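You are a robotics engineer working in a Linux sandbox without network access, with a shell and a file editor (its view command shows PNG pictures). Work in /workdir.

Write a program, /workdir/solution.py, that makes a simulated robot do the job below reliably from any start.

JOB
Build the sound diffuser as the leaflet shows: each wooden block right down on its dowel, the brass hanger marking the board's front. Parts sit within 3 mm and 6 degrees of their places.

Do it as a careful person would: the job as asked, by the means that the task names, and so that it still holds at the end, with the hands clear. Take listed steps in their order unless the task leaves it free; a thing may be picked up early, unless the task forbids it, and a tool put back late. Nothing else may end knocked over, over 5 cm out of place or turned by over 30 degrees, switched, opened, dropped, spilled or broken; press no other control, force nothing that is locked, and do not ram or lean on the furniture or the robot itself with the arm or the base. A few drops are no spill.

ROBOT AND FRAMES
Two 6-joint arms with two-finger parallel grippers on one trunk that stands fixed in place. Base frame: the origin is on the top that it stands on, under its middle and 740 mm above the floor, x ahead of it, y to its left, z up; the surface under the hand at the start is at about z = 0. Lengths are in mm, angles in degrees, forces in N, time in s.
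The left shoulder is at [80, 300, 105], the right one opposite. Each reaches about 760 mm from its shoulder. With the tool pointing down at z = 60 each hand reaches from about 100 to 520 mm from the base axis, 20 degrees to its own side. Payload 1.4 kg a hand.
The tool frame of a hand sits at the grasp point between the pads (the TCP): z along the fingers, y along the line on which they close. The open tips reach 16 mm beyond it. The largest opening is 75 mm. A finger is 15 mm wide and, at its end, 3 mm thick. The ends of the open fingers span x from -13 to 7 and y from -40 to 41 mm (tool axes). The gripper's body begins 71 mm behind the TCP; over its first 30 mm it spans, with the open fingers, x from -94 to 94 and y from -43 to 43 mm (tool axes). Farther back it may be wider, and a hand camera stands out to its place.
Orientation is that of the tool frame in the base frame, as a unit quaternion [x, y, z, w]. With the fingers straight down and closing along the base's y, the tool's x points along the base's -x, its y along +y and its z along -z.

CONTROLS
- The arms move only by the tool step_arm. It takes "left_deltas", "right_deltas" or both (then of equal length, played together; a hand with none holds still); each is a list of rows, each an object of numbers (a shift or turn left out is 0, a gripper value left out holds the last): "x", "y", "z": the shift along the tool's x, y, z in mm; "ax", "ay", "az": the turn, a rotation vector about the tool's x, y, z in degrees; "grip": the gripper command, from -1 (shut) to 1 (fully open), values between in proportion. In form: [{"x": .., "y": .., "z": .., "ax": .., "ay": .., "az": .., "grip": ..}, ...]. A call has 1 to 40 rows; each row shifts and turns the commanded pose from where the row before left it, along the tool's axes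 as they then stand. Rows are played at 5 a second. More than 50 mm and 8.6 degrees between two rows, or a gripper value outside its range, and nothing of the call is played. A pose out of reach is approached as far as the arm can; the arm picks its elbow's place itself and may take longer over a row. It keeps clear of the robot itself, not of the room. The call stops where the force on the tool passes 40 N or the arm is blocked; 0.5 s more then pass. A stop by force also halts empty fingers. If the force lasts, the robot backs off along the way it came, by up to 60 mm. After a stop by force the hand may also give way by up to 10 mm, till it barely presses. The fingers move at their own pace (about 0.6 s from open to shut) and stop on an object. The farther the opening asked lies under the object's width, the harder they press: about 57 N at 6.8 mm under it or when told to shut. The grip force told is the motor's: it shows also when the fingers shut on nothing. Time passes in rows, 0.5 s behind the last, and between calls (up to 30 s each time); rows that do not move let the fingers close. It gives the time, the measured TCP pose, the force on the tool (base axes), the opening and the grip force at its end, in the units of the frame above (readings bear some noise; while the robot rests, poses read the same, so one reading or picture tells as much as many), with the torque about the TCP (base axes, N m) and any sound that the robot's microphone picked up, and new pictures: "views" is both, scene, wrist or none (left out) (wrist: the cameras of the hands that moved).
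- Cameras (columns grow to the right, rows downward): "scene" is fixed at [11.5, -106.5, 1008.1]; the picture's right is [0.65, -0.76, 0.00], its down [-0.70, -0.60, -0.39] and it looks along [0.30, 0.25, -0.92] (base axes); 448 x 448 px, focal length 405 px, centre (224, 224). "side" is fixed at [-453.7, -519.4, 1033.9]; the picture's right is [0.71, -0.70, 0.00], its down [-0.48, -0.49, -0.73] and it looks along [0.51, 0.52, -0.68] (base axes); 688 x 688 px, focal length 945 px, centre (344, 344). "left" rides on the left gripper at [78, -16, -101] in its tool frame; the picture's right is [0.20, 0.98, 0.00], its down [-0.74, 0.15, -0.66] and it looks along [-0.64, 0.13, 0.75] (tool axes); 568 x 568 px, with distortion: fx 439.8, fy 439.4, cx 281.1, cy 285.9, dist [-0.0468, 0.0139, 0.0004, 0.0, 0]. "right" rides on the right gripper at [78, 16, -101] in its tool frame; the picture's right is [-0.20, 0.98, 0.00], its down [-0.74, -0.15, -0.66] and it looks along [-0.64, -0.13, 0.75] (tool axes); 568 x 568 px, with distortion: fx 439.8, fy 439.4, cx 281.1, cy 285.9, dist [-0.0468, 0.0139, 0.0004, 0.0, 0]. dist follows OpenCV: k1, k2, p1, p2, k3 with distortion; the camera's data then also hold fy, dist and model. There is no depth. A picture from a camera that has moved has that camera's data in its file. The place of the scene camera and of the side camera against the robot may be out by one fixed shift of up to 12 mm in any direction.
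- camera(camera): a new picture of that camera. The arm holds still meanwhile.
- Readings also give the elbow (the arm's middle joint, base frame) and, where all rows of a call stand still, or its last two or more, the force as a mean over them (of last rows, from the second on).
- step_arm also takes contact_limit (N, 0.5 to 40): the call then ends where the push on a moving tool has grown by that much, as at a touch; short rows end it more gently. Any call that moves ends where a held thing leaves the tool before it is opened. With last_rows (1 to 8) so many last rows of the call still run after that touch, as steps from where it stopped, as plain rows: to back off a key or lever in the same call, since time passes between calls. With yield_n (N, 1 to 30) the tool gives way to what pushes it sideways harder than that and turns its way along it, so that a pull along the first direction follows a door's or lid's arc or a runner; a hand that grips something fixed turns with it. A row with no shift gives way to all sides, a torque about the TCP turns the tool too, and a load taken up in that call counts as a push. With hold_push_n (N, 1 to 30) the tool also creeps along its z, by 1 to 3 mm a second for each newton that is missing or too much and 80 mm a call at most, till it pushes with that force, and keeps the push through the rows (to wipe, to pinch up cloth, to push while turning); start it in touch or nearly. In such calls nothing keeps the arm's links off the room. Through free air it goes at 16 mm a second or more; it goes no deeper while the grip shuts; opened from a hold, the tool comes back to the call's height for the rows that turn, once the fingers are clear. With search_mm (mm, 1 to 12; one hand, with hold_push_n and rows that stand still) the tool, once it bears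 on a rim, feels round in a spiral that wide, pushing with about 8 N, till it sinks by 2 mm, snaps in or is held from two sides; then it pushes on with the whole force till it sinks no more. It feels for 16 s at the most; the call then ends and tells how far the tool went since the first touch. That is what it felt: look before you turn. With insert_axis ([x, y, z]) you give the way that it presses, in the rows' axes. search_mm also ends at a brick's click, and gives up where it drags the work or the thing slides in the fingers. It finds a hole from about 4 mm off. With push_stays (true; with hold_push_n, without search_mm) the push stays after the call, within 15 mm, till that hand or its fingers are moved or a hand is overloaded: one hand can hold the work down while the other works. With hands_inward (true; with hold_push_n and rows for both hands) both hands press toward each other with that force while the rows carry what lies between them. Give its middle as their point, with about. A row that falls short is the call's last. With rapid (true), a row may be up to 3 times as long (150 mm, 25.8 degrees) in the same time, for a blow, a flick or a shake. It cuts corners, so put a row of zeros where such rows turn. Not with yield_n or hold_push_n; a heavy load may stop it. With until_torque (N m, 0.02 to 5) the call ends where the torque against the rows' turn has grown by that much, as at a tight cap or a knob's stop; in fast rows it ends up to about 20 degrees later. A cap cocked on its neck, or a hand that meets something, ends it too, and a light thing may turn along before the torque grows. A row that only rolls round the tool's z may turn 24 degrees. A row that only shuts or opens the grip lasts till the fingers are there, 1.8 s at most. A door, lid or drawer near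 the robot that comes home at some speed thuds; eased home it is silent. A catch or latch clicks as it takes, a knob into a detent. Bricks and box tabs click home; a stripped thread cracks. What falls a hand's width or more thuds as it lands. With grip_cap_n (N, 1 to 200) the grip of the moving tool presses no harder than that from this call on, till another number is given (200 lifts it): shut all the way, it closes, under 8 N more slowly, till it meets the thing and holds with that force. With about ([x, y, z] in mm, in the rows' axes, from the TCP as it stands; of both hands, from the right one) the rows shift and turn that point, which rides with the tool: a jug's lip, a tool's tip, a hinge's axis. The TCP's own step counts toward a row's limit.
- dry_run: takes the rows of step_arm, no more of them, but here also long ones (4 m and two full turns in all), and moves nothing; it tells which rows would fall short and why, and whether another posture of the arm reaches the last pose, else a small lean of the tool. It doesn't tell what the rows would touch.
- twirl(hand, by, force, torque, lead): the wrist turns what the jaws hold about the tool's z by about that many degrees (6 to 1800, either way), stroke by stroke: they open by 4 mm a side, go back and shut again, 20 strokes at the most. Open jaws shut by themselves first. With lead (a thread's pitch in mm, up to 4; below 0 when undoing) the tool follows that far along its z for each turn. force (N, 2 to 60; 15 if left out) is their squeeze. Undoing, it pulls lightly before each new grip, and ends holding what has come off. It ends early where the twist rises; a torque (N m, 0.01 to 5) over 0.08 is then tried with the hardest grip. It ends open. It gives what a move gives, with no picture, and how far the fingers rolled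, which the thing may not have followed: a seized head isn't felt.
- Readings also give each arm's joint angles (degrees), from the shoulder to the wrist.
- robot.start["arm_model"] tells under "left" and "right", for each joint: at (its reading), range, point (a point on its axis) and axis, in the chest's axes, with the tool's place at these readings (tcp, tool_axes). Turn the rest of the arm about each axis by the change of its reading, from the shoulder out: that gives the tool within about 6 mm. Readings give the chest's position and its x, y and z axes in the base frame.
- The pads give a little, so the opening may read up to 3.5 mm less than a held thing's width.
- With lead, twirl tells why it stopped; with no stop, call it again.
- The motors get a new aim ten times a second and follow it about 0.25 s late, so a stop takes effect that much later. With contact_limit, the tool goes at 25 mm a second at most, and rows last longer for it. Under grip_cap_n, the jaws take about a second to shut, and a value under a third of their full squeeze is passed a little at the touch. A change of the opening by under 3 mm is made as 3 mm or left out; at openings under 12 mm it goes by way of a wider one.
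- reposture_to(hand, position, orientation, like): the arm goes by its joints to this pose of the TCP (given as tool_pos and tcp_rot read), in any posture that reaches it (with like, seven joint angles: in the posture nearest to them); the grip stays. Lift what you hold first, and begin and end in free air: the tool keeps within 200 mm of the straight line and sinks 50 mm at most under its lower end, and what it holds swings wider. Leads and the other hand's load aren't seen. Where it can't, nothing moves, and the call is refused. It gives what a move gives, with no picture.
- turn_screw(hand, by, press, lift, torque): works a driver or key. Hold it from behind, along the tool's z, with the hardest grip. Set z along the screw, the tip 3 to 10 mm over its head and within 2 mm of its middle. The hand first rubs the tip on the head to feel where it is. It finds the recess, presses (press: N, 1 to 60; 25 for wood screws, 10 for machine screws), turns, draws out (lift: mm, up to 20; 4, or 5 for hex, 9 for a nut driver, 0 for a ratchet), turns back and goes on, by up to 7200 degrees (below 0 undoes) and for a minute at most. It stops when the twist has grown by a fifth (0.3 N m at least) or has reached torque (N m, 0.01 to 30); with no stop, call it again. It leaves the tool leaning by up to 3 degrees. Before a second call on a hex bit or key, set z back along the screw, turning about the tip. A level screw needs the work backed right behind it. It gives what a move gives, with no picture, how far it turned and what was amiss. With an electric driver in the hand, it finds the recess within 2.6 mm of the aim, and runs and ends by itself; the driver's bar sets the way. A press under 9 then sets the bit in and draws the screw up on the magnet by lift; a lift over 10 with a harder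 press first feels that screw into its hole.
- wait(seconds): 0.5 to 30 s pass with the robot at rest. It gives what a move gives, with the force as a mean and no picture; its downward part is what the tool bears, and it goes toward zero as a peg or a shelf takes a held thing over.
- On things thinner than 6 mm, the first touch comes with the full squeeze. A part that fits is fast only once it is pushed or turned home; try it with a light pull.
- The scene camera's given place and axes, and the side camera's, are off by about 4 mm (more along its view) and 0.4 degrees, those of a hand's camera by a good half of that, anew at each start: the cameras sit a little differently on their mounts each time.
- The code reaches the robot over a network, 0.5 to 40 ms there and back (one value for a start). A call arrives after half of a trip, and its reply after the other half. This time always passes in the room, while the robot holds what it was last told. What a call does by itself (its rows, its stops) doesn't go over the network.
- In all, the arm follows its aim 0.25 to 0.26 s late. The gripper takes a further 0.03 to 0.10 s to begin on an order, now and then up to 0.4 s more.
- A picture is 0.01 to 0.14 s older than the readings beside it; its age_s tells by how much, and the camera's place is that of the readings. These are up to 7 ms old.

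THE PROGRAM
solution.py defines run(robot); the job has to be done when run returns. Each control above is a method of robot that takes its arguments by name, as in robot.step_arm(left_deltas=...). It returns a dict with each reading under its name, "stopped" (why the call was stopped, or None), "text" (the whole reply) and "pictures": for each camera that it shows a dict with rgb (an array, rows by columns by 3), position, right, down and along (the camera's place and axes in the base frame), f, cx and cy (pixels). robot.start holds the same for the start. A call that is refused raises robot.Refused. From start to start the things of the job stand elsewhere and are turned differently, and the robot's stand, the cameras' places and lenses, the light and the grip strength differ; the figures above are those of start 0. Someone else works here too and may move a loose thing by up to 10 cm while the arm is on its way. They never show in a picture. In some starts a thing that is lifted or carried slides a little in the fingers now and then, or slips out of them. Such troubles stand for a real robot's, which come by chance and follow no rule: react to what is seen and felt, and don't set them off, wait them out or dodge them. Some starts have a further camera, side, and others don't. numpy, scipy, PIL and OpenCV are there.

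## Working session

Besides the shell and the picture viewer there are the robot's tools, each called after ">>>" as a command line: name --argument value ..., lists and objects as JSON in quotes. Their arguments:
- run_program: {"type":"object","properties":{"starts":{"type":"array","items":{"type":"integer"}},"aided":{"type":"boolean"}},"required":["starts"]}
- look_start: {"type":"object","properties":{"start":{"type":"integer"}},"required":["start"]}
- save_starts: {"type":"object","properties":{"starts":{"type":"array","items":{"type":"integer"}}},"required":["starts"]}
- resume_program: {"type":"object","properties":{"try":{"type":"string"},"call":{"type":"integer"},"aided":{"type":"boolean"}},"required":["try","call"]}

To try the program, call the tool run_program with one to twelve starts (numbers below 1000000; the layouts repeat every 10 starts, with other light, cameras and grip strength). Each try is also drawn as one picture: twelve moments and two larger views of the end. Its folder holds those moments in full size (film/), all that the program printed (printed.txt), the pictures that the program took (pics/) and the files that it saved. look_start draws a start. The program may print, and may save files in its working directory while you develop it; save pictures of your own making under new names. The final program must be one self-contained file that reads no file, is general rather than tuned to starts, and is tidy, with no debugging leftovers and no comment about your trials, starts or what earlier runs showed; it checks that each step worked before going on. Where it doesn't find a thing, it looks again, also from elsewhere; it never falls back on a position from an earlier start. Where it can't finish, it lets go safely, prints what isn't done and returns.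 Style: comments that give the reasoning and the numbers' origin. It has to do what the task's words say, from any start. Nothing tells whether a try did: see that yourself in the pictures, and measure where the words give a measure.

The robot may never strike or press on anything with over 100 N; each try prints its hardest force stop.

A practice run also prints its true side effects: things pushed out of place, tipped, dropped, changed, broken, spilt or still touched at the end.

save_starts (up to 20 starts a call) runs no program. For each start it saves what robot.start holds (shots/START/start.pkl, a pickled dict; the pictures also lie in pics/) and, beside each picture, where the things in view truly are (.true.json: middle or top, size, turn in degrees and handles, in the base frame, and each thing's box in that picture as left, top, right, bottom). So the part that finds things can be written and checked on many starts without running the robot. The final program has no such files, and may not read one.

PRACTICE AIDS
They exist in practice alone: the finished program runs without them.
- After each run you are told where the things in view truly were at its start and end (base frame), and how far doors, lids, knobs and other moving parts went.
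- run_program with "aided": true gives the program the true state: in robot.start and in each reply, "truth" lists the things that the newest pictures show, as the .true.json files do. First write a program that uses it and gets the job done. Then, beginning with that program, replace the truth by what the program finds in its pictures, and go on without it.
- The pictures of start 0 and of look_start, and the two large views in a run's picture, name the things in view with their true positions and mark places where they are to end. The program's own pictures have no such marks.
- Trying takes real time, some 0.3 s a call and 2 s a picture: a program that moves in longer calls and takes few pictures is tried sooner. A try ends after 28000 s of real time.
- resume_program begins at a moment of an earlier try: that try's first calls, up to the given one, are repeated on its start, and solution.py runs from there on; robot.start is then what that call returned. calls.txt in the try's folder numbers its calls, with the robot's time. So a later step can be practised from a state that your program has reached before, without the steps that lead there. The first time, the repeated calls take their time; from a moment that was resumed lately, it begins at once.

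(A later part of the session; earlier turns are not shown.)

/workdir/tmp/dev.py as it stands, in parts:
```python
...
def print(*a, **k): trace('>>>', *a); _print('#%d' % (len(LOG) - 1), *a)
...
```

>>> run_program --starts '[400,401,402,403,404,405,406,407,408,409,410,416]'

```text
start 400: the program ran to its end; ended at 481 s after 435 calls; force stops 0; side effects: none; picture: runs/021_start400/film.png
truly, at the start (base frame, mm): diffuser board middle [327.0, 102.0, 16.0], turned -92.0 degrees; white diffuser block middle [221.0, 234.0, 13.0], turned -77.0 degrees; white diffuser block middle [321.0, -105.0, 13.0], turned -80.0 degrees; white diffuser block middle [146.0, 224.0, 13.0], turned -73.0 degrees; red diffuser block middle [159.0, -12.0, 24.0], turned -94.0 degrees; white diffuser block middle [315.0, 224.0, 13.0], turned -93.0 degrees; red diffuser block middle [312.0, -30.0, 24.0], turned -108.0 degrees; blue diffuser block middle [299.0, 285.0, 34.0], turned -76.0 degrees; red diffuser block middle [181.0, -68.0, 24.0], turned -93.0 degrees; blue diffuser block middle [385.0, 221.0, 34.0], turned -90.0 degrees; black diffuser block middle [376.0, -47.0, 45.0], turned -111.0 degrees; blue diffuser block middle [412.0, 322.0, 34.0], turned -63.0 degrees; black diffuser block middle [387.0, -121.0, 45.0], turned -110.0 degrees; blue diffuser block middle [448.0, 246.0, 34.0], turned -81.0 degrees; black diffuser block middle [455.0, -70.0, 45.0], turned -78.0 degrees; orange knob middle [415.0, 410.0, 9.0], turned -180.0 degrees
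truly, at the end (base frame, mm): diffuser board middle [327.0, 102.0, 16.0], turned -92.0 degrees; white diffuser block middle [358.0, 156.0, 31.0], turned 178.0 degrees; white diffuser block middle [319.0, 85.0, 31.0], turned -2.0 degrees; white diffuser block middle [284.0, 122.0, 31.0], turned -92.0 degrees; red diffuser block middle [393.0, 118.0, 42.0], turned -92.0 degrees; white diffuser block middle [390.0, 45.0, 31.0], turned 178.0 degrees; red diffuser block middle [321.0, 157.0, 42.0], turned -92.0 degrees; blue diffuser block middle [391.0, 82.0, 52.0], turned -92.0 degrees; red diffuser block middle [281.0, 49.0, 42.0], turned -2.0 degrees; blue diffuser block middle [318.0, 48.0, 52.0], turned -92.0 degrees; black diffuser block middle [354.0, 47.0, 63.0], turned -92.0 degrees; blue diffuser block middle [283.0, 85.0, 52.0], turned 177.0 degrees; black diffuser block middle [394.0, 154.0, 63.0], turned 178.0 degrees; blue diffuser block middle [357.0, 120.0, 52.0], turned -2.0 degrees; black diffuser block middle [320.0, 121.0, 63.0], turned -2.0 degrees; white piano key middle [307.0, 371.0, 8.0], turned -91.0 degrees
#435 Done: every block is on its dowel.

start 401: the program ran to its end; ended at 599 s after 482 calls; force stops 0; side effects: none; picture: runs/021_start401/film.png
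truly, at the start (base frame, mm): diffuser board middle [368.0, 74.0, 16.0], turned -96.0 degrees; white diffuser block middle [222.0, 121.0, 13.0], turned -65.0 degrees; white diffuser block middle [138.0, 47.0, 13.0], turned -126.0 degrees; white diffuser block middle [184.0, 249.0, 13.0], turned -100.0 degrees; red diffuser block middle [167.0, -32.0, 24.0], turned -110.0 degrees; white diffuser block middle [275.0, 210.0, 13.0], turned -65.0 degrees; red diffuser block middle [332.0, -57.0, 24.0], turned -94.0 degrees; blue diffuser block middle [320.0, 290.0, 34.0], turned -78.0 degrees; red diffuser block middle [262.0, -119.0, 24.0], turned -64.0 degrees; blue diffuser block middle [378.0, 226.0, 34.0], turned -106.0 degrees; black diffuser block middle [400.0, -63.0, 45.0], turned -95.0 degrees; blue diffuser block middle [447.0, 287.0, 34.0], turned -112.0 degrees; black diffuser block middle [385.0, -124.0, 45.0], turned -79.0 degrees; blue diffuser block middle [455.0, 221.0, 34.0], turned -92.0 degrees; black diffuser block middle [456.0, -105.0, 45.0], turned -91.0 degrees; orange knob middle [415.0, 410.0, 9.0], turned -180.0 degrees
truly, at the end (base frame, mm): diffuser board middle [368.0, 74.0, 16.0], turned -96.0 degrees; white diffuser block middle [359.0, 57.0, 31.0], turned -96.0 degrees; white diffuser block middle [327.0, 97.0, 31.0], turned 174.0 degrees; white diffuser block middle [403.0, 125.0, 31.0], turned 83.0 degrees; red diffuser block middle [319.0, 25.0, 42.0], turned -97.0 degrees; white diffuser block middle [427.0, 13.0, 31.0], turned 173.0 degrees; red diffuser block middle [367.0, 129.0, 42.0], turned -96.0 degrees; blue diffuser block middle [399.0, 89.0, 52.0], turned -96.0 degrees; red diffuser block middle [435.0, 85.0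, 42.0], turned -6.0 degrees; blue diffuser block middle [355.0, 21.0, 52.0], turned 173.0 degrees; black diffuser block middle [439.0, 121.0, 63.0], turned -96.0 degrees; blue diffuser block middle [323.0, 61.0, 52.0], turned 174.0 degrees; black diffuser block middle [363.0, 93.0, 63.0], turned -6.0 degrees; blue diffuser block middle [431.0, 49.0, 52.0], turned -96.0 degrees; black diffuser block middle [391.0, 17.0, 63.0], turned 173.0 degrees; white piano key middle [304.0, 422.0, 8.0], turned -89.0 degrees
#251 Looking again: the block slipped out of the fingers
#482 Done: every block is on its dowel.

start 402: the program ran to its end; ended at 470 s after 398 calls; force stops 0; side effects: none; picture: runs/021_start402/film.png
truly, at the start (base frame, mm): diffuser board middle [376.0, 98.0, 16.0], turned -95.0 degrees; white diffuser block middle [260.0, 233.0, 13.0], turned -91.0 degrees; white diffuser block middle [160.0, 62.0, 13.0], turned -158.0 degrees; white diffuser block middle [178.0, 196.0, 13.0], turned -52.0 degrees; red diffuser block middle [153.0, -9.0, 24.0], turned -90.0 degrees; white diffuser block middle [315.0, 221.0, 13.0], turned -87.0 degrees; red diffuser block middle [320.0, -36.0, 24.0], turned -104.0 degrees; blue diffuser block middle [331.0, 274.0, 34.0], turned -99.0 degrees; red diffuser block middle [297.0, -120.0, 24.0], turned -67.0 degrees; blue diffuser block middle [396.0, 236.0, 34.0], turned -97.0 degrees; black diffuser block middle [375.0, -66.0, 45.0], turned -87.0 degrees; blue diffuser block middle [441.0, 320.0, 34.0], turned -124.0 degrees; black diffuser block middle [385.0, -163.0, 45.0], turned -113.0 degrees; blue diffuser block middle [460.0, 238.0, 34.0], turned -87.0 degrees; black diffuser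 block middle [437.0, -102.0, 45.0], turned -104.0 degrees; orange knob middle [415.0, 410.0, 9.0], turned -180.0 degrees
truly, at the end (base frame, mm): diffuser board middle [376.0, 98.0, 16.0], turned -95.0 degrees; white diffuser block middle [335.0, 119.0, 31.0], turned -95.0 degrees; white diffuser block middle [410.0, 150.0, 31.0], turned 84.0 degrees; white diffuser block middle [368.0, 80.0, 31.0], turned -5.0 degrees; red diffuser block middle [329.0, 47.0, 42.0], turned -5.0 degrees; white diffuser block middle [437.0, 38.0, 31.0], turned 176.0 degrees; red diffuser block middle [443.0, 111.0, 42.0], turned -94.0 degrees; blue diffuser block middle [365.0, 44.0, 52.0], turned 175.0 degrees; red diffuser block middle [374.0, 153.0, 42.0], turned -5.0 degrees; blue diffuser block middle [407.0, 113.0, 52.0], turned -95.0 degrees; black diffuser block middle [401.0, 41.0, 63.0], turned -5.0 degrees; blue diffuser block middle [332.0, 83.0, 52.0], turned 86.0 degrees; black diffuser block middle [371.0, 116.0, 63.0], turned -95.0 degrees; blue diffuser block middle [440.0, 74.0, 52.0], turned -94.0 degrees; black diffuser block middle [446.0, 146.0, 63.0], turned -95.0 degrees; white piano key middle [304.0, 422.0, 8.0], turned -89.0 degrees
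#398 Done: every block is on its dowel.

start 403: the program ran to its end; ended at 444 s after 402 calls; force stops 0; side effects: none; picture: runs/021_start403/film.png
truly, at the start (base frame, mm): diffuser board middle [311.0, 87.0, 16.0], turned -93.0 degrees; white diffuser block middle [207.0, 224.0, 13.0], turned -88.0 degrees; white diffuser block middle [160.0, -4.0, 13.0], turned -110.0 degrees; white diffuser block middle [114.0, 155.0, 13.0], turned -128.0 degrees; red diffuser block middle [161.0, -72.0, 24.0], turned -74.0 degrees; white diffuser block middle [265.0, 232.0, 13.0], turned -79.0 degrees; red diffuser block middle [303.0, -53.0, 24.0], turned -97.0 degrees; blue diffuser block middle [328.0, 313.0, 34.0], turned -98.0 degrees; red diffuser block middle [311.0, -162.0, 24.0], turned -99.0 degrees; blue diffuser block middle [388.0, 211.0, 34.0], turned -99.0 degrees; black diffuser block middle [380.0, -37.0, 45.0], turned -97.0 degrees; blue diffuser block middle [428.0, 306.0, 34.0], turned -67.0 degrees; black diffuser block middle [384.0, -151.0, 45.0], turned -86.0 degrees; blue diffuser block middle [443.0, 211.0, 34.0], turned -86.0 degrees; black diffuser block middle [458.0, 20.0, 45.0], turned -100.0 degrees; orange knob middle [415.0, 410.0, 9.0], turned -180.0 degrees
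truly, at the end (base frame, mm): diffuser board middle [311.0, 87.0, 16.0], turned -93.0 degrees; white diffuser block middle [268.0, 108.0, 31.0], turned -3.0 degrees; white diffuser block middle [303.0, 69.0, 31.0], turned 176.0 degrees; white diffuser block middle [343.0, 140.0, 31.0], turned -93.0 degrees; red diffuser block middle [264.0, 35.0, 42.0], turned -93.0 degrees; white diffuser block middle [372.0, 28.0, 31.0], turned 177.0 degrees; red diffuser block middle [377.0, 101.0, 42.0], turned -93.0 degrees; blue diffuser block middle [341.0, 103.0, 52.0], turned 177.0 degrees; red diffuser block middle [307.0, 142.0, 42.0], turned -3.0 degrees; blue diffuser block middle [300.0, 33.0, 52.0], turned -94.0 degrees; black diffuser block middle [337.0, 31.0, 63.0], turned -94.0 degrees; blue diffuser block middle [266.0, 71.0, 52.0], turned 177.0 degrees; black diffuser block middle [305.0, 106.0, 63.0], turned -3.0 degrees; blue diffuser block middle [375.0, 65.0, 52.0], turned -93.0 degrees; black diffuser block middle [379.0, 137.0, 63.0], turned -94.0 degrees; white piano key middle [307.0, 371.0, 8.0], turned -91.0 degrees
#402 Done: every block is on its dowel.

start 404: the program ran to its end; ended at 445 s after 398 calls; force stops 0; side effects: none; picture: runs/021_start404/film.png
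truly, at the start (base frame, mm): diffuser board middle [349.0, 94.0, 16.0], turned -89.0 degrees; white diffuser block middle [227.0, 212.0, 13.0], turned -83.0 degrees; white diffuser block middle [215.0, -39.0, 13.0], turned -90.0 degrees; white diffuser block middle [237.0, 306.0, 13.0], turned -77.0 degrees; red diffuser block middle [150.0, -73.0, 24.0], turned -95.0 degrees; white diffuser block middle [283.0, 222.0, 13.0], turned -81.0 degrees; red diffuser block middle [311.0, -51.0, 24.0], turned -85.0 degrees; blue diffuser block middle [314.0, 297.0, 34.0], turned -86.0 degrees; red diffuser block middle [272.0, -125.0, 24.0], turned -99.0 degrees; blue diffuser block middle [404.0, 227.0, 34.0], turned -90.0 degrees; black diffuser block middle [383.0, -54.0, 45.0], turned -70.0 degrees; blue diffuser block middle [418.0, 289.0, 34.0], turned -69.0 degrees; black diffuser block middle [395.0, -138.0, 45.0], turned -64.0 degrees; blue diffuser block middle [459.0, 231.0, 34.0], turned -89.0 degrees; black diffuser block middle [453.0, -31.0, 45.0], turned -125.0 degrees; orange knob middle [415.0, 410.0, 9.0], turned -180.0 degrees
truly, at the end (base frame, mm): diffuser board middle [349.0, 94.0, 16.0], turned -89.0 degrees; white diffuser block middle [342.0, 76.0, 31.0], turned -90.0 degrees; white diffuser block middle [377.0, 149.0, 31.0], turned -179.0 degrees; white diffuser block middle [414.0, 40.0, 31.0], turned 1.0 degrees; red diffuser block middle [306.0, 39.0, 42.0], turned -90.0 degrees; white diffuser block middle [305.0, 112.0, 31.0], turned -88.0 degrees; red diffuser block middle [414.0, 113.0, 42.0], turned -89.0 degrees; blue diffuser block middle [306.0, 76.0, 52.0], turned -179.0 degrees; red diffuser block middle [341.0, 149.0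, 42.0], turned 1.0 degrees; blue diffuser block middle [342.0, 40.0, 52.0], turned -89.0 degrees; black diffuser block middle [379.0, 40.0, 63.0], turned 1.0 degrees; blue diffuser block middle [378.0, 113.0, 52.0], turned -88.0 degrees; black diffuser block middle [341.0, 112.0, 63.0], turned 2.0 degrees; blue diffuser block middle [414.0, 77.0, 52.0], turned -89.0 degrees; black diffuser block middle [413.0, 149.0, 63.0], turned -90.0 degrees; white piano key middle [304.0, 422.0, 8.0], turned -89.0 degrees
#398 Done: every block is on its dowel.

start 405: the program ran to its end; ended at 583 s after 470 calls; force stops 0; side effects: none; picture: runs/021_start405/film.png
truly, at the start (base frame, mm): diffuser board middle [363.0, 38.0, 16.0], turned -90.0 degrees; white diffuser block middle [203.0, 132.0, 13.0], turned -123.0 degrees; white diffuser block middle [241.0, -108.0, 13.0], turned -94.0 degrees; white diffuser block middle [197.0, 225.0, 13.0], turned -64.0 degrees; red diffuser block middle [134.0, -48.0, 24.0], turned -57.0 degrees; white diffuser block middle [303.0, 178.0, 13.0], turned -91.0 degrees; red diffuser block middle [221.0, 8.0, 24.0], turned 31.0 degrees; blue diffuser block middle [300.0, 234.0, 34.0], turned -82.0 degrees; red diffuser block middle [320.0, -103.0, 24.0], turned -66.0 degrees; blue diffuser block middle [373.0, 170.0, 34.0], turned -88.0 degrees; black diffuser block middle [384.0, -98.0, 45.0], turned -78.0 degrees; blue diffuser block middle [408.0, 264.0, 34.0], turned -121.0 degrees; black diffuser block middle [381.0, -208.0, 45.0], turned -71.0 degrees; blue diffuser block middle [462.0, 204.0, 34.0], turned -87.0 degrees; black diffuser block middle [452.0, -138.0, 45.0], turned -84.0 degrees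; orange knob middle [415.0, 360.0, 9.0], turned -180.0 degrees
truly, at the end (base frame, mm): diffuser board middle [363.0, 38.0, 16.0], turned -90.0 degrees; white diffuser block middle [392.0, 93.0, 31.0], turned 91.0 degrees; white diffuser block middle [319.0, 56.0, 31.0], turned -180.0 degrees; white diffuser block middle [429.0, -16.0, 31.0], turned -179.0 degrees; red diffuser block middle [319.0, -17.0, 42.0], turned 0.0 degrees; white diffuser block middle [356.0, 20.0, 31.0], turned -90.0 degrees; red diffuser block middle [355.0, 92.0, 42.0], turned -1.0 degrees; blue diffuser block middle [392.0, 56.0, 52.0], turned -90.0 degrees; red diffuser block middle [428.0, 56.0, 42.0], turned -89.0 degrees; blue diffuser block middle [428.0, 20.0, 52.0], turned -179.0 degrees; black diffuser block middle [428.0, 92.0, 63.0], turned 1.0 degrees; blue diffuser block middle [319.0, 20.0, 52.0], turned 90.0 degrees; black diffuser block middle [356.0, 56.0, 63.0], turned -90.0 degrees; blue diffuser block middle [356.0, -16.0, 52.0], turned -90.0 degrees; black diffuser block middle [392.0, -16.0, 63.0], turned -90.0 degrees; white piano key middle [304.0, 372.0, 8.0], turned -89.0 degrees
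#61 Looking again: the white block is not where it was
#470 Done: every block is on its dowel.

start 406: the program ran to its end; ended at 669 s after 526 calls; force stops 0; side effects: none; picture: runs/021_start406/film.png
truly, at the start (base frame, mm): diffuser board middle [288.0, 48.0, 16.0], turned -86.0 degrees; white diffuser block middle [140.0, 154.0, 13.0], turned -79.0 degrees; white diffuser block middle [129.0, -23.0, 13.0], turned -113.0 degrees; white diffuser block middle [192.0, 237.0, 13.0], turned -92.0 degrees; red diffuser block middle [96.0, -83.0, 24.0], turned -83.0 degrees; white diffuser block middle [207.0, 180.0, 13.0], turned -114.0 degrees; red diffuser block middle [252.0, -105.0, 24.0], turned -67.0 degrees; blue diffuser block middle [279.0, 250.0, 34.0], turned -71.0 degrees; red diffuser block middle [344.0, -160.0, 24.0], turned -93.0 degrees; blue diffuser block middle [329.0, 187.0, 34.0], turned -93.0 degrees; black diffuser block middle [343.0, -100.0, 45.0], turned -33.0 degrees; blue diffuser block middle [344.0, 271.0, 34.0], turned -105.0 degrees; black diffuser block middle [406.0, -168.0, 45.0], turned -79.0 degrees; blue diffuser block middle [426.0, 86.0, 34.0], turned -80.0 degrees; black diffuser block middle [412.0, -80.0, 45.0], turned -73.0 degrees; orange knob middle [365.0, 360.0, 9.0], turned -180.0 degrees
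truly, at the end (base frame, mm): diffuser board middle [288.0, 48.0, 16.0], turned -86.0 degrees; white diffuser block middle [313.0, 104.0, 31.0], turned 4.0 degrees; white diffuser block middle [282.0, 29.0, 31.0], turned -86.0 degrees; white diffuser block middle [357.0, -2.0, 31.0], turned -176.0 degrees; red diffuser block middle [248.0, -9.0, 42.0], turned 4.0 degrees; white diffuser block middle [244.0, 63.0, 31.0], turned 4.0 degrees; red diffuser block middle [352.0, 70.0, 42.0], turned 3.0 degrees; blue diffuser block middle [246.0, 27.0, 52.0], turned -176.0 degrees; red diffuser block middle [277.0, 102.0, 42.0], turned -176.0 degrees; blue diffuser block middle [316.0, 68.0, 52.0], turned -86.0 degrees; black diffuser block middle [321.0, -4.0, 63.0], turned -87.0 degrees; blue diffuser block middle [284.0, -7.0, 52.0], turned 93.0 degrees; black diffuser block middle [349.0, 106.0, 63.0], turned -87.0 degrees; blue diffuser block middle [355.0, 34.0, 52.0], turned -176.0 degrees; black diffuser block middle [280.0, 65.0, 63.0], turned -86.0 degrees; white piano key middle [259.0, 423.0, 8.0], turned -90.0 degrees
#337 Looking again: the blue block is not where it was
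#526 Done: every block is on its dowel.

start 407: the program ran to its end; ended at 448 s after 389 calls; force stops 0; side effects: none; picture: runs/021_start407/film.png
truly, at the start (base frame, mm): diffuser board middle [379.0, 83.0, 16.0], turned -96.0 degrees; white diffuser block middle [210.0, 231.0, 13.0], turned -107.0 degrees; white diffuser block middle [312.0, -107.0, 13.0], turned -92.0 degrees; white diffuser block middle [157.0, 164.0, 13.0], turned -63.0 degrees; red diffuser block middle [126.0, -37.0, 24.0], turned -54.0 degrees; white diffuser block middle [234.0, 96.0, 13.0], turned -96.0 degrees; red diffuser block middle [311.0, -41.0, 24.0], turned -90.0 degrees; blue diffuser block middle [310.0, 313.0, 34.0], turned -85.0 degrees; red diffuser block middle [329.0, -166.0, 24.0], turned -127.0 degrees; blue diffuser block middle [369.0, 222.0, 34.0], turned -81.0 degrees; black diffuser block middle [383.0, -54.0, 45.0], turned -91.0 degrees; blue diffuser block middle [411.0, 306.0, 34.0], turned -88.0 degrees; black diffuser block middle [423.0, -145.0, 45.0], turned -74.0 degrees; blue diffuser block middle [479.0, 250.0, 34.0], turned -77.0 degrees; black diffuser block middle [466.0, -59.0, 45.0], turned -103.0 degrees; orange knob middle [415.0, 410.0, 9.0], turned -180.0 degrees
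truly, at the end (base frame, mm): diffuser board middle [379.0, 83.0, 16.0], turned -96.0 degrees; white diffuser block middle [413.0, 134.0, 31.0], turned -96.0 degrees; white diffuser block middle [439.0, 22.0, 31.0], turned -96.0 degrees; white diffuser block middle [338.0, 105.0, 31.0], turned -95.0 degrees; red diffuser block middle [331.0, 32.0, 42.0], turned 85.0 degrees; white diffuser block middle [370.0, 65.0, 31.0], turned -95.0 degrees; red diffuser block middle [446.0, 95.0, 42.0], turned -96.0 degrees; blue diffuser block middle [442.0, 58.0, 52.0], turned -96.0 degrees; red diffuser block middle [377.0, 138.0, 42.0], turned -95.0 degrees; blue diffuser block middle [334.0, 69.0, 52.0], turned 175.0 degrees; black diffuser block middle [403.0, 25.0, 63.0], turned -96.0 degrees; blue diffuser block middle [367.0, 29.0, 52.0], turned -95.0 degrees; black diffuser block middle [374.0, 102.0, 63.0], turned -6.0 degrees; blue diffuser block middle [410.0, 98.0, 52.0], turned -96.0 degrees; black diffuser block middle [449.0, 130.0, 63.0], turned -96.0 degrees; white piano key middle [304.0, 422.0, 8.0], turned -89.0 degrees
#389 Done: every block is on its dowel.

start 408: the program ran to its end; ended at 530 s after 446 calls; force stops 0; side effects: none; picture: runs/021_start408/film.png
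truly, at the start (base frame, mm): diffuser board middle [296.0, 41.0, 16.0], turned -86.0 degrees; white diffuser block middle [200.0, 180.0, 13.0], turned -103.0 degrees; white diffuser block middle [249.0, -120.0, 13.0], turned -81.0 degrees; white diffuser block middle [265.0, 188.0, 13.0], turned -80.0 degrees; red diffuser block middle [126.0, -76.0, 24.0], turned -113.0 degrees; white diffuser block middle [371.0, 176.0, 13.0], turned 109.0 degrees; red diffuser block middle [319.0, -105.0, 24.0], turned -20.0 degrees; blue diffuser block middle [323.0, 236.0, 34.0], turned -104.0 degrees; red diffuser block middle [367.0, -184.0, 24.0], turned -58.0 degrees; blue diffuser block middle [464.0, 97.0, 34.0], turned -95.0 degrees; black diffuser block middle [389.0, -105.0, 45.0], turned -106.0 degrees; blue diffuser block middle [414.0, 247.0, 34.0], turned -97.0 degrees; black diffuser block middle [449.0, -163.0, 45.0], turned -115.0 degrees; blue diffuser block middle [438.0, 171.0, 34.0], turned 111.0 degrees; black diffuser block middle [488.0, -37.0, 45.0], turned -108.0 degrees; orange knob middle [415.0, 360.0, 9.0], turned -180.0 degrees
truly, at the end (base frame, mm): diffuser board middle [296.0, 41.0, 16.0], turned -86.0 degrees; white diffuser block middle [290.0, 22.0, 31.0], turned -86.0 degrees; white diffuser block middle [322.0, 97.0, 31.0], turned -85.0 degrees; white diffuser block middle [252.0, 56.0, 31.0], turned -86.0 degrees; red diffuser block middle [257.0, -17.0, 42.0], turned -176.0 degrees; white diffuser block middle [366.0, -8.0, 31.0], turned -176.0 degrees; red diffuser block middle [360.0, 64.0, 42.0], turned 94.0 degrees; blue diffuser block middle [293.0, -14.0, 52.0], turned 94.0 degrees; red diffuser block middle [285.0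, 95.0, 42.0], turned -85.0 degrees; blue diffuser block middle [324.0, 61.0, 52.0], turned -86.0 degrees; black diffuser block middle [288.0, 58.0, 63.0], turned -176.0 degrees; blue diffuser block middle [255.0, 19.0, 52.0], turned 94.0 degrees; black diffuser block middle [330.0, -11.0, 63.0], turned -176.0 degrees; blue diffuser block middle [363.0, 28.0, 52.0], turned 94.0 degrees; black diffuser block middle [358.0, 100.0, 63.0], turned -175.0 degrees; white piano key middle [304.0, 372.0, 8.0], turned -89.0 degrees
#156 Looking again: the red block is not where it was
#446 Done: every block is on its dowel.

start 409: the program ran to its end; ended at 523 s after 434 calls; force stops 0; side effects: none; picture: runs/021_start409/film.png
truly, at the start (base frame, mm): diffuser board middle [366.0, 84.0, 16.0], turned -87.0 degrees; white diffuser block middle [248.0, 236.0, 13.0], turned -96.0 degrees; white diffuser block middle [210.0, -14.0, 13.0], turned -72.0 degrees; white diffuser block middle [118.0, 167.0, 13.0], turned -52.0 degrees; red diffuser block middle [128.0, -52.0, 24.0], turned -75.0 degrees; white diffuser block middle [214.0, 164.0, 13.0], turned -99.0 degrees; red diffuser block middle [181.0, 89.0, 24.0], turned -60.0 degrees; blue diffuser block middle [328.0, 288.0, 34.0], turned -84.0 degrees; red diffuser block middle [305.0, -150.0, 24.0], turned -86.0 degrees; blue diffuser block middle [391.0, 225.0, 34.0], turned -100.0 degrees; black diffuser block middle [390.0, -48.0, 45.0], turned -96.0 degrees; blue diffuser block middle [420.0, 332.0, 34.0], turned -117.0 degrees; black diffuser block middle [493.0, -116.0, 45.0], turned -105.0 degrees; blue diffuser block middle [449.0, 272.0, 34.0], turned -79.0 degrees; black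 diffuser block middle [371.0, -103.0, 45.0], turned -82.0 degrees; orange knob middle [415.0, 410.0, 9.0], turned -180.0 degrees
truly, at the end (base frame, mm): diffuser board middle [366.0, 84.0, 16.0], turned -87.0 degrees; white diffuser block middle [360.0, 66.0, 31.0], turned -177.0 degrees; white diffuser block middle [392.0, 140.0, 31.0], turned -176.0 degrees; white diffuser block middle [434.0, 33.0, 31.0], turned -87.0 degrees; red diffuser block middle [325.0, 28.0, 42.0], turned -87.0 degrees; white diffuser block middle [322.0, 101.0, 31.0], turned -87.0 degrees; red diffuser block middle [431.0, 106.0, 42.0], turned -87.0 degrees; blue diffuser block middle [362.0, 30.0, 52.0], turned -87.0 degrees; red diffuser block middle [357.0, 139.0, 42.0], turned -86.0 degrees; blue diffuser block middle [432.0, 70.0, 52.0], turned 3.0 degrees; black diffuser block middle [398.0, 31.0, 63.0], turned 3.0 degrees; blue diffuser block middle [324.0, 64.0, 52.0], turned 90.0 degrees; black diffuser block middle [358.0, 102.0, 63.0], turned -86.0 degrees; blue diffuser block middle [395.0, 104.0, 52.0], turned -87.0 degrees; black diffuser block middle [429.0, 142.0, 63.0], turned -177.0 degrees; white piano key middle [304.0, 422.0, 8.0], turned -89.0 degrees
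#32 Looking again: the white block is not where it was
#177 Looking again: the red block is not where it was
#434 Done: every block is on its dowel.

start 410: the program ran to its end; ended at 479 s after 416 calls; force stops 0; side effects: none; picture: runs/021_start410/film.png
truly, at the start (base frame, mm): diffuser board middle [327.0, 102.0, 16.0], turned -92.0 degrees; white diffuser block middle [221.0, 234.0, 13.0], turned -77.0 degrees; white diffuser block middle [321.0, -105.0, 13.0], turned -80.0 degrees; white diffuser block middle [146.0, 224.0, 13.0], turned -73.0 degrees; red diffuser block middle [159.0, -12.0, 24.0], turned -94.0 degrees; white diffuser block middle [315.0, 224.0, 13.0], turned -93.0 degrees; red diffuser block middle [312.0, -30.0, 24.0], turned -108.0 degrees; blue diffuser block middle [299.0, 285.0, 34.0], turned -76.0 degrees; red diffuser block middle [181.0, -68.0, 24.0], turned -93.0 degrees; blue diffuser block middle [385.0, 221.0, 34.0], turned -90.0 degrees; black diffuser block middle [376.0, -47.0, 45.0], turned -111.0 degrees; blue diffuser block middle [412.0, 322.0, 34.0], turned -63.0 degrees; black diffuser block middle [387.0, -121.0, 45.0], turned -110.0 degrees; blue diffuser block middle [448.0, 246.0, 34.0], turned -81.0 degrees; black diffuser block middle [455.0, -70.0, 45.0], turned -78.0 degrees; orange knob middle [415.0, 410.0, 9.0], turned -180.0 degrees
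truly, at the end (base frame, mm): diffuser board middle [327.0, 102.0, 16.0], turned -92.0 degrees; white diffuser block middle [284.0, 122.0, 31.0], turned -2.0 degrees; white diffuser block middle [319.0, 84.0, 31.0], turned -3.0 degrees; white diffuser block middle [358.0, 156.0, 31.0], turned 178.0 degrees; red diffuser block middle [281.0, 49.0, 42.0], turned -2.0 degrees; white diffuser block middle [390.0, 46.0, 31.0], turned 178.0 degrees; red diffuser block middle [322.0, 157.0, 42.0], turned -93.0 degrees; blue diffuser block middle [317.0, 49.0, 52.0], turned -92.0 degrees; red diffuser block middle [393.0, 118.0, 42.0], turned -92.0 degrees; blue diffuser block middle [391.0, 82.0, 52.0], turned -92.0 degrees; black diffuser block middle [354.0, 47.0, 63.0], turned -92.0 degrees; blue diffuser block middle [283.0, 85.0, 52.0], turned 177.0 degrees; black diffuser block middle [394.0, 154.0, 63.0], turned 178.0 degrees; blue diffuser block middle [357.0, 119.0, 52.0], turned -92.0 degrees; black diffuser block middle [320.0, 121.0, 63.0], turned -3.0 degrees; white piano key middle [307.0, 371.0, 8.0], turned -91.0 degrees
#32 Looking again: the white block is not where it was
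#132 Looking again: the red block is not where it was
#416 Done: every block is on its dowel.

start 416: the program ran to its end; ended at 566 s after 479 calls; force stops 0; side effects: none; picture: runs/021_start416/film.png
truly, at the start (base frame, mm): diffuser board middle [288.0, 48.0, 16.0], turned -86.0 degrees; white diffuser block middle [140.0, 154.0, 13.0], turned -79.0 degrees; white diffuser block middle [129.0, -23.0, 13.0], turned -113.0 degrees; white diffuser block middle [192.0, 237.0, 13.0], turned -92.0 degrees; red diffuser block middle [96.0, -83.0, 24.0], turned -83.0 degrees; white diffuser block middle [207.0, 180.0, 13.0], turned -114.0 degrees; red diffuser block middle [252.0, -105.0, 24.0], turned -67.0 degrees; blue diffuser block middle [279.0, 250.0, 34.0], turned -71.0 degrees; red diffuser block middle [344.0, -160.0, 24.0], turned -93.0 degrees; blue diffuser block middle [329.0, 187.0, 34.0], turned -93.0 degrees; black diffuser block middle [343.0, -100.0, 45.0], turned -33.0 degrees; blue diffuser block middle [344.0, 271.0, 34.0], turned -105.0 degrees; black diffuser block middle [406.0, -168.0, 45.0], turned -79.0 degrees; blue diffuser block middle [426.0, 86.0, 34.0], turned -80.0 degrees; black diffuser block middle [412.0, -80.0, 45.0], turned -73.0 degrees; orange knob middle [365.0, 360.0, 9.0], turned -180.0 degrees
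truly, at the end (base frame, mm): diffuser board middle [288.0, 48.0, 16.0], turned -86.0 degrees; white diffuser block middle [244.0, 63.0, 31.0], turned -86.0 degrees; white diffuser block middle [282.0, 29.0, 31.0], turned -86.0 degrees; white diffuser block middle [357.0, -2.0, 31.0], turned 93.0 degrees; red diffuser block middle [248.0, -9.0, 42.0], turned -86.0 degrees; white diffuser block middle [314.0, 104.0, 31.0], turned -87.0 degrees; red diffuser block middle [352.0, 70.0, 42.0], turned 4.0 degrees; blue diffuser block middle [316.0, 68.0, 52.0], turned -86.0 degrees; red diffuser block middle [278.0, 102.0, 42.0], turned -176.0 degrees; blue diffuser block middle [284.0, -7.0, 52.0], turned -176.0 degrees; black diffuser block middle [321.0, -5.0, 63.0], turned -87.0 degrees; blue diffuser block middle [246.0, 27.0, 52.0], turned 92.0 degrees; black diffuser block middle [350.0, 106.0, 63.0], turned -86.0 degrees; blue diffuser block middle [355.0, 34.0, 52.0], turned -176.0 degrees; black diffuser block middle [280.0, 66.0, 63.0], turned -86.0 degrees; white piano key middle [254.0, 372.0, 8.0], turned -89.0 degrees
#116 Looking again: the red block is not where it was
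#479 Done: every block is on its dowel.
```

```bash
cd /workdir; ls runs | tail -14; tail -3 solution.py | cut -c1-120; rm -rf tmp/src_021; cp -r src tmp/src_021; for d in runs/021_*; do echo "$d moves $(grep -c MOVE $d/trace.txt) failedpress $(grep -c 'press.*False' $d/trace.txt) oor $(grep -c 'out of reach' $d/trace.txt) lost $(grep -c LOST $d/trace.txt)"; done; grep -E "MOVE|>>>" runs/021_start406/trace.txt | cut -c1-160
```

```text
019_start310
020_start310
021_start400
021_start401
021_start402
021_start403
021_start404
021_start405
021_start406
021_start407
021_start408
021_start409
021_start410
021_start416
    try: _run(Spy(robot))
    except Exception: trace(traceback.format_exc()); print('CRASH', traceback.format_exc().splitlines()[-1])
    finally: pickle.dump(LOG, open('log.pkl', 'wb')); pickle.dump(STATES, open('states.pkl', 'wb'))
runs/021_start400 moves 15 failedpress 2 oor 0 lost 0
runs/021_start401 moves 17 failedpress 2 oor 0 lost 1
runs/021_start402 moves 14 failedpress 1 oor 0 lost 0
runs/021_start403 moves 14 failedpress 0 oor 0 lost 0
runs/021_start404 moves 14 failedpress 0 oor 0 lost 0
runs/021_start405 moves 15 failedpress 6 oor 0 lost 1
runs/021_start406 moves 20 failedpress 0 oor 0 lost 0
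runs/021_start407 moves 14 failedpress 0 oor 0 lost 0
runs/021_start408 moves 16 failedpress 0 oor 0 lost 0
runs/021_start409 moves 16 failedpress 1 oor 0 lost 2
runs/021_start410 moves 16 failedpress 2 oor 0 lost 1
runs/021_start416 moves 16 failedpress 5 oor 0 lost 0
MOVE white[134. -22.  13.] left lean 8 lift 36 ease 13 10 (2, 2) w35 cpu 3.1 dry 2/2
MOVE white[144. 156.  13.] left lean 8 lift 36 ease 13 10 (1, 0) w35 cpu 2.0 dry 0/2
MOVE white[211. 182.  13.] left lean 8 lift 36 ease 13 9 (3, 1) w35 cpu 1.1 dry 0/2
MOVE white[195. 239.  13.] left lean 8 lift 36 ease 12 7 (0, 3) w35 cpu 0.5 dry 0/2
MOVE red[101. -83.  24.] right lean 8 lift 46 ease 15 14 (3, 3) w35 cpu 4.6 dry 1/2
MOVE red[251.  -8.  43.] ax[-0.   0.3 10. ] stray hk right lean 0 lift 43 ease 15 15 (array([160. , -40. ,  23.5]), np.float64(1.0)) w35 cpu 32.3 dry 0/2
MOVE red[161. -39.  24.] right lean 8 lift 46 ease 15 14 (3, 3) w35 cpu 5.0 dry 0/2
MOVE red[ 257. -103.   24.] right lean 16 lift 46 ease 15 15 (0, 1) w35 cpu 2.4 dry 0/2
MOVE black[ 411. -165.   45.] right lean 8 lift 56 ease 15 15 (array([160. , -40. ,  44.5]), np.float64(1.0)) w35 cpu 25.5 dry 11/17
MOVE red[ 349. -158.   23.] right lean 16 lift 36 ease 15 15 (2, 0) w35 cpu 1.1 dry 0/2
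MOVE blue[283. 253.  34.] left lean 8 lift 46 ease 15 15 (3, 2) w35 cpu 4.2 dry 1/2
MOVE blue[430.  89.  34.] left lean 16 lift 46 ease 15 14 (0, 2) w35 cpu 3.1 dry 0/2
MOVE blue[334. 190.  34.] left lean 24 lift 36 ease 15 13 (1, 1) w35 cpu 2.2 dry 0/2
MOVE blue[347. 274.  34.] left lean 16 lift 36 ease 15 7 (2, 3) w35 cpu 1.3 dry 0/2
>>> Looking again: the blue block is not where it was
MOVE blue[279. 220.  34.] left lean 16 lift 36 ease 15 7 (2, 3) w35 cpu 1.4 dry 0/2
MOVE black[161. -41.  44.] left lean 24 lift 56 ease 15 13 (0, 0) w35 cpu 4.0 dry 0/2
MOVE black[353. 111.  64.] ax[ 0.  -0.1 10. ] stray hk left lean 30 lift 69 ease 15 15 (array([160. ,   0. ,  44.5]), np.float64(1.0)) w35 cpu 7.6 dry 0/2
MOVE black[348. -97.  45.] right lean 16 lift 46 ease 15 13 (1, 3) w35 cpu 3.8 dry 1/2
MOVE black[161.  -3.  45.] left lean 24 lift 56 ease 15 13 (0, 0) w35 cpu 2.9 dry 2/2
MOVE black[417. -78.  45.] right lean 24 lift 46 ease 15 11 (2, 1) w35 cpu 1.1 dry 1/2
>>> Done: every block is on its dowel.
```

```bash
cd /workdir; cat > tmp/t65.py <<'E'
import pickle,glob,sys,numpy as np
for d in sorted(sum((glob.glob('runs/'+p) for p in sys.argv[1:]),[])):
    L=pickle.load(open(d+'/log.pkl','rb')); F=[]; snd=[]
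    for n,(k,kw,r) in enumerate(L):
        if k=='step_arm':
            s='left' if 'left_deltas' in kw else 'right'
            F.append((round(float(np.linalg.norm(r[s+'_contact_force'])),1),n))
            snd+=[(n,key,v) for key,v in r.items() if 'sound' in key or 'heard' in key]
    print(d[5:],sorted(F)[-2:],snd)
E
OMP_NUM_THREADS=1 python3 tmp/t65.py '021_*' '018_*' '017_*' | cut -c1-200
```

```text
017_start200 [(10.1, 73), (10.4, 314)] []
017_start201 [(10.3, 108), (10.6, 159)] []
017_start202 [(11.4, 395), (12.5, 46)] []
017_start203 [(11.8, 169), (12.4, 170)] []
017_start204 [(9.8, 288), (10.2, 280)] []
017_start205 [(11.0, 445), (11.1, 344)] []
017_start206 [(9.5, 417), (11.0, 154)] []
017_start207 [(10.2, 312), (11.0, 24)] []
017_start208 [(11.2, 424), (12.5, 59)] []
017_start209 [(10.4, 168), (12.8, 334)] []
017_start210 [(8.9, 320), (11.2, 90)] []
017_start211 [(10.3, 279), (11.1, 249)] []
018_start302 [(16.5, 72), (17.5, 73)] []
018_start303 [(11.6, 392), (11.8, 18)] []
018_start304 [(10.5, 145), (10.8, 159)] []
018_start305 [(10.5, 201), (11.0, 351)] []
018_start306 [(8.6, 388), (11.2, 213)] []
018_start307 [(10.7, 329), (11.3, 319)] []
018_start308 [(11.0, 426), (11.5, 430)] []
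018_start309 [(11.3, 100), (11.6, 106)] []
018_start310 [(4.6, 38), (6.7, 44)] []
018_start311 [(10.3, 133), (11.1, 272)] []
018_start312 [(11.6, 157), (11.7, 24)] []
018_start313 [(13.0, 169), (16.2, 66)] []
021_start400 [(9.6, 342), (11.1, 338)] []
021_start401 [(11.2, 115), (11.4, 46)] []
021_start402 [(10.1, 372), (10.7, 124)] []
021_start403 [(11.4, 179), (12.1, 177)] []
021_start404 [(9.6, 305), (10.4, 164)] []
021_start405 [(11.6, 235), (11.9, 314)] []
021_start406 [(11.7, 184), (11.7, 239)] []
021_start407 [(10.2, 302), (12.7, 361)] []
021_start408 [(9.7, 389), (11.9, 54)] []
021_start409 [(10.4, 419), (11.9, 366)] []
021_start410 [(9.9, 374), (10.5, 18)] []
021_start416 [(13.0, 361), (15.0, 362)] []
```

```bash
cd /workdir && ls && ls src && wc -l src/* && cat mk.sh && ls -d */ | head -50
```

```text
mk.sh
pics
runs
shots
solution.py
src
start0
tmp
a_geom.py
b_shapes.py
c_view.py
d_find.py
e_chain.py
f_arm.py
g_bench.py
h_plan.py
i_job.py
   147 src/a_geom.py
   239 src/b_shapes.py
   245 src/c_view.py
   214 src/d_find.py
    62 src/e_chain.py
   260 src/f_arm.py
   324 src/g_bench.py
   382 src/h_plan.py
   318 src/i_job.py
  2191 total
#!/bin/sh
cd /workdir; cat src/[a-z]_*.py > solution.py; for f in "$@"; do cat tmp/$f.py >> solution.py; done; python3 -c "import ast;ast.parse(open('solution.py').read())"
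pics/
runs/
shots/
src/
start0/
tmp/
```

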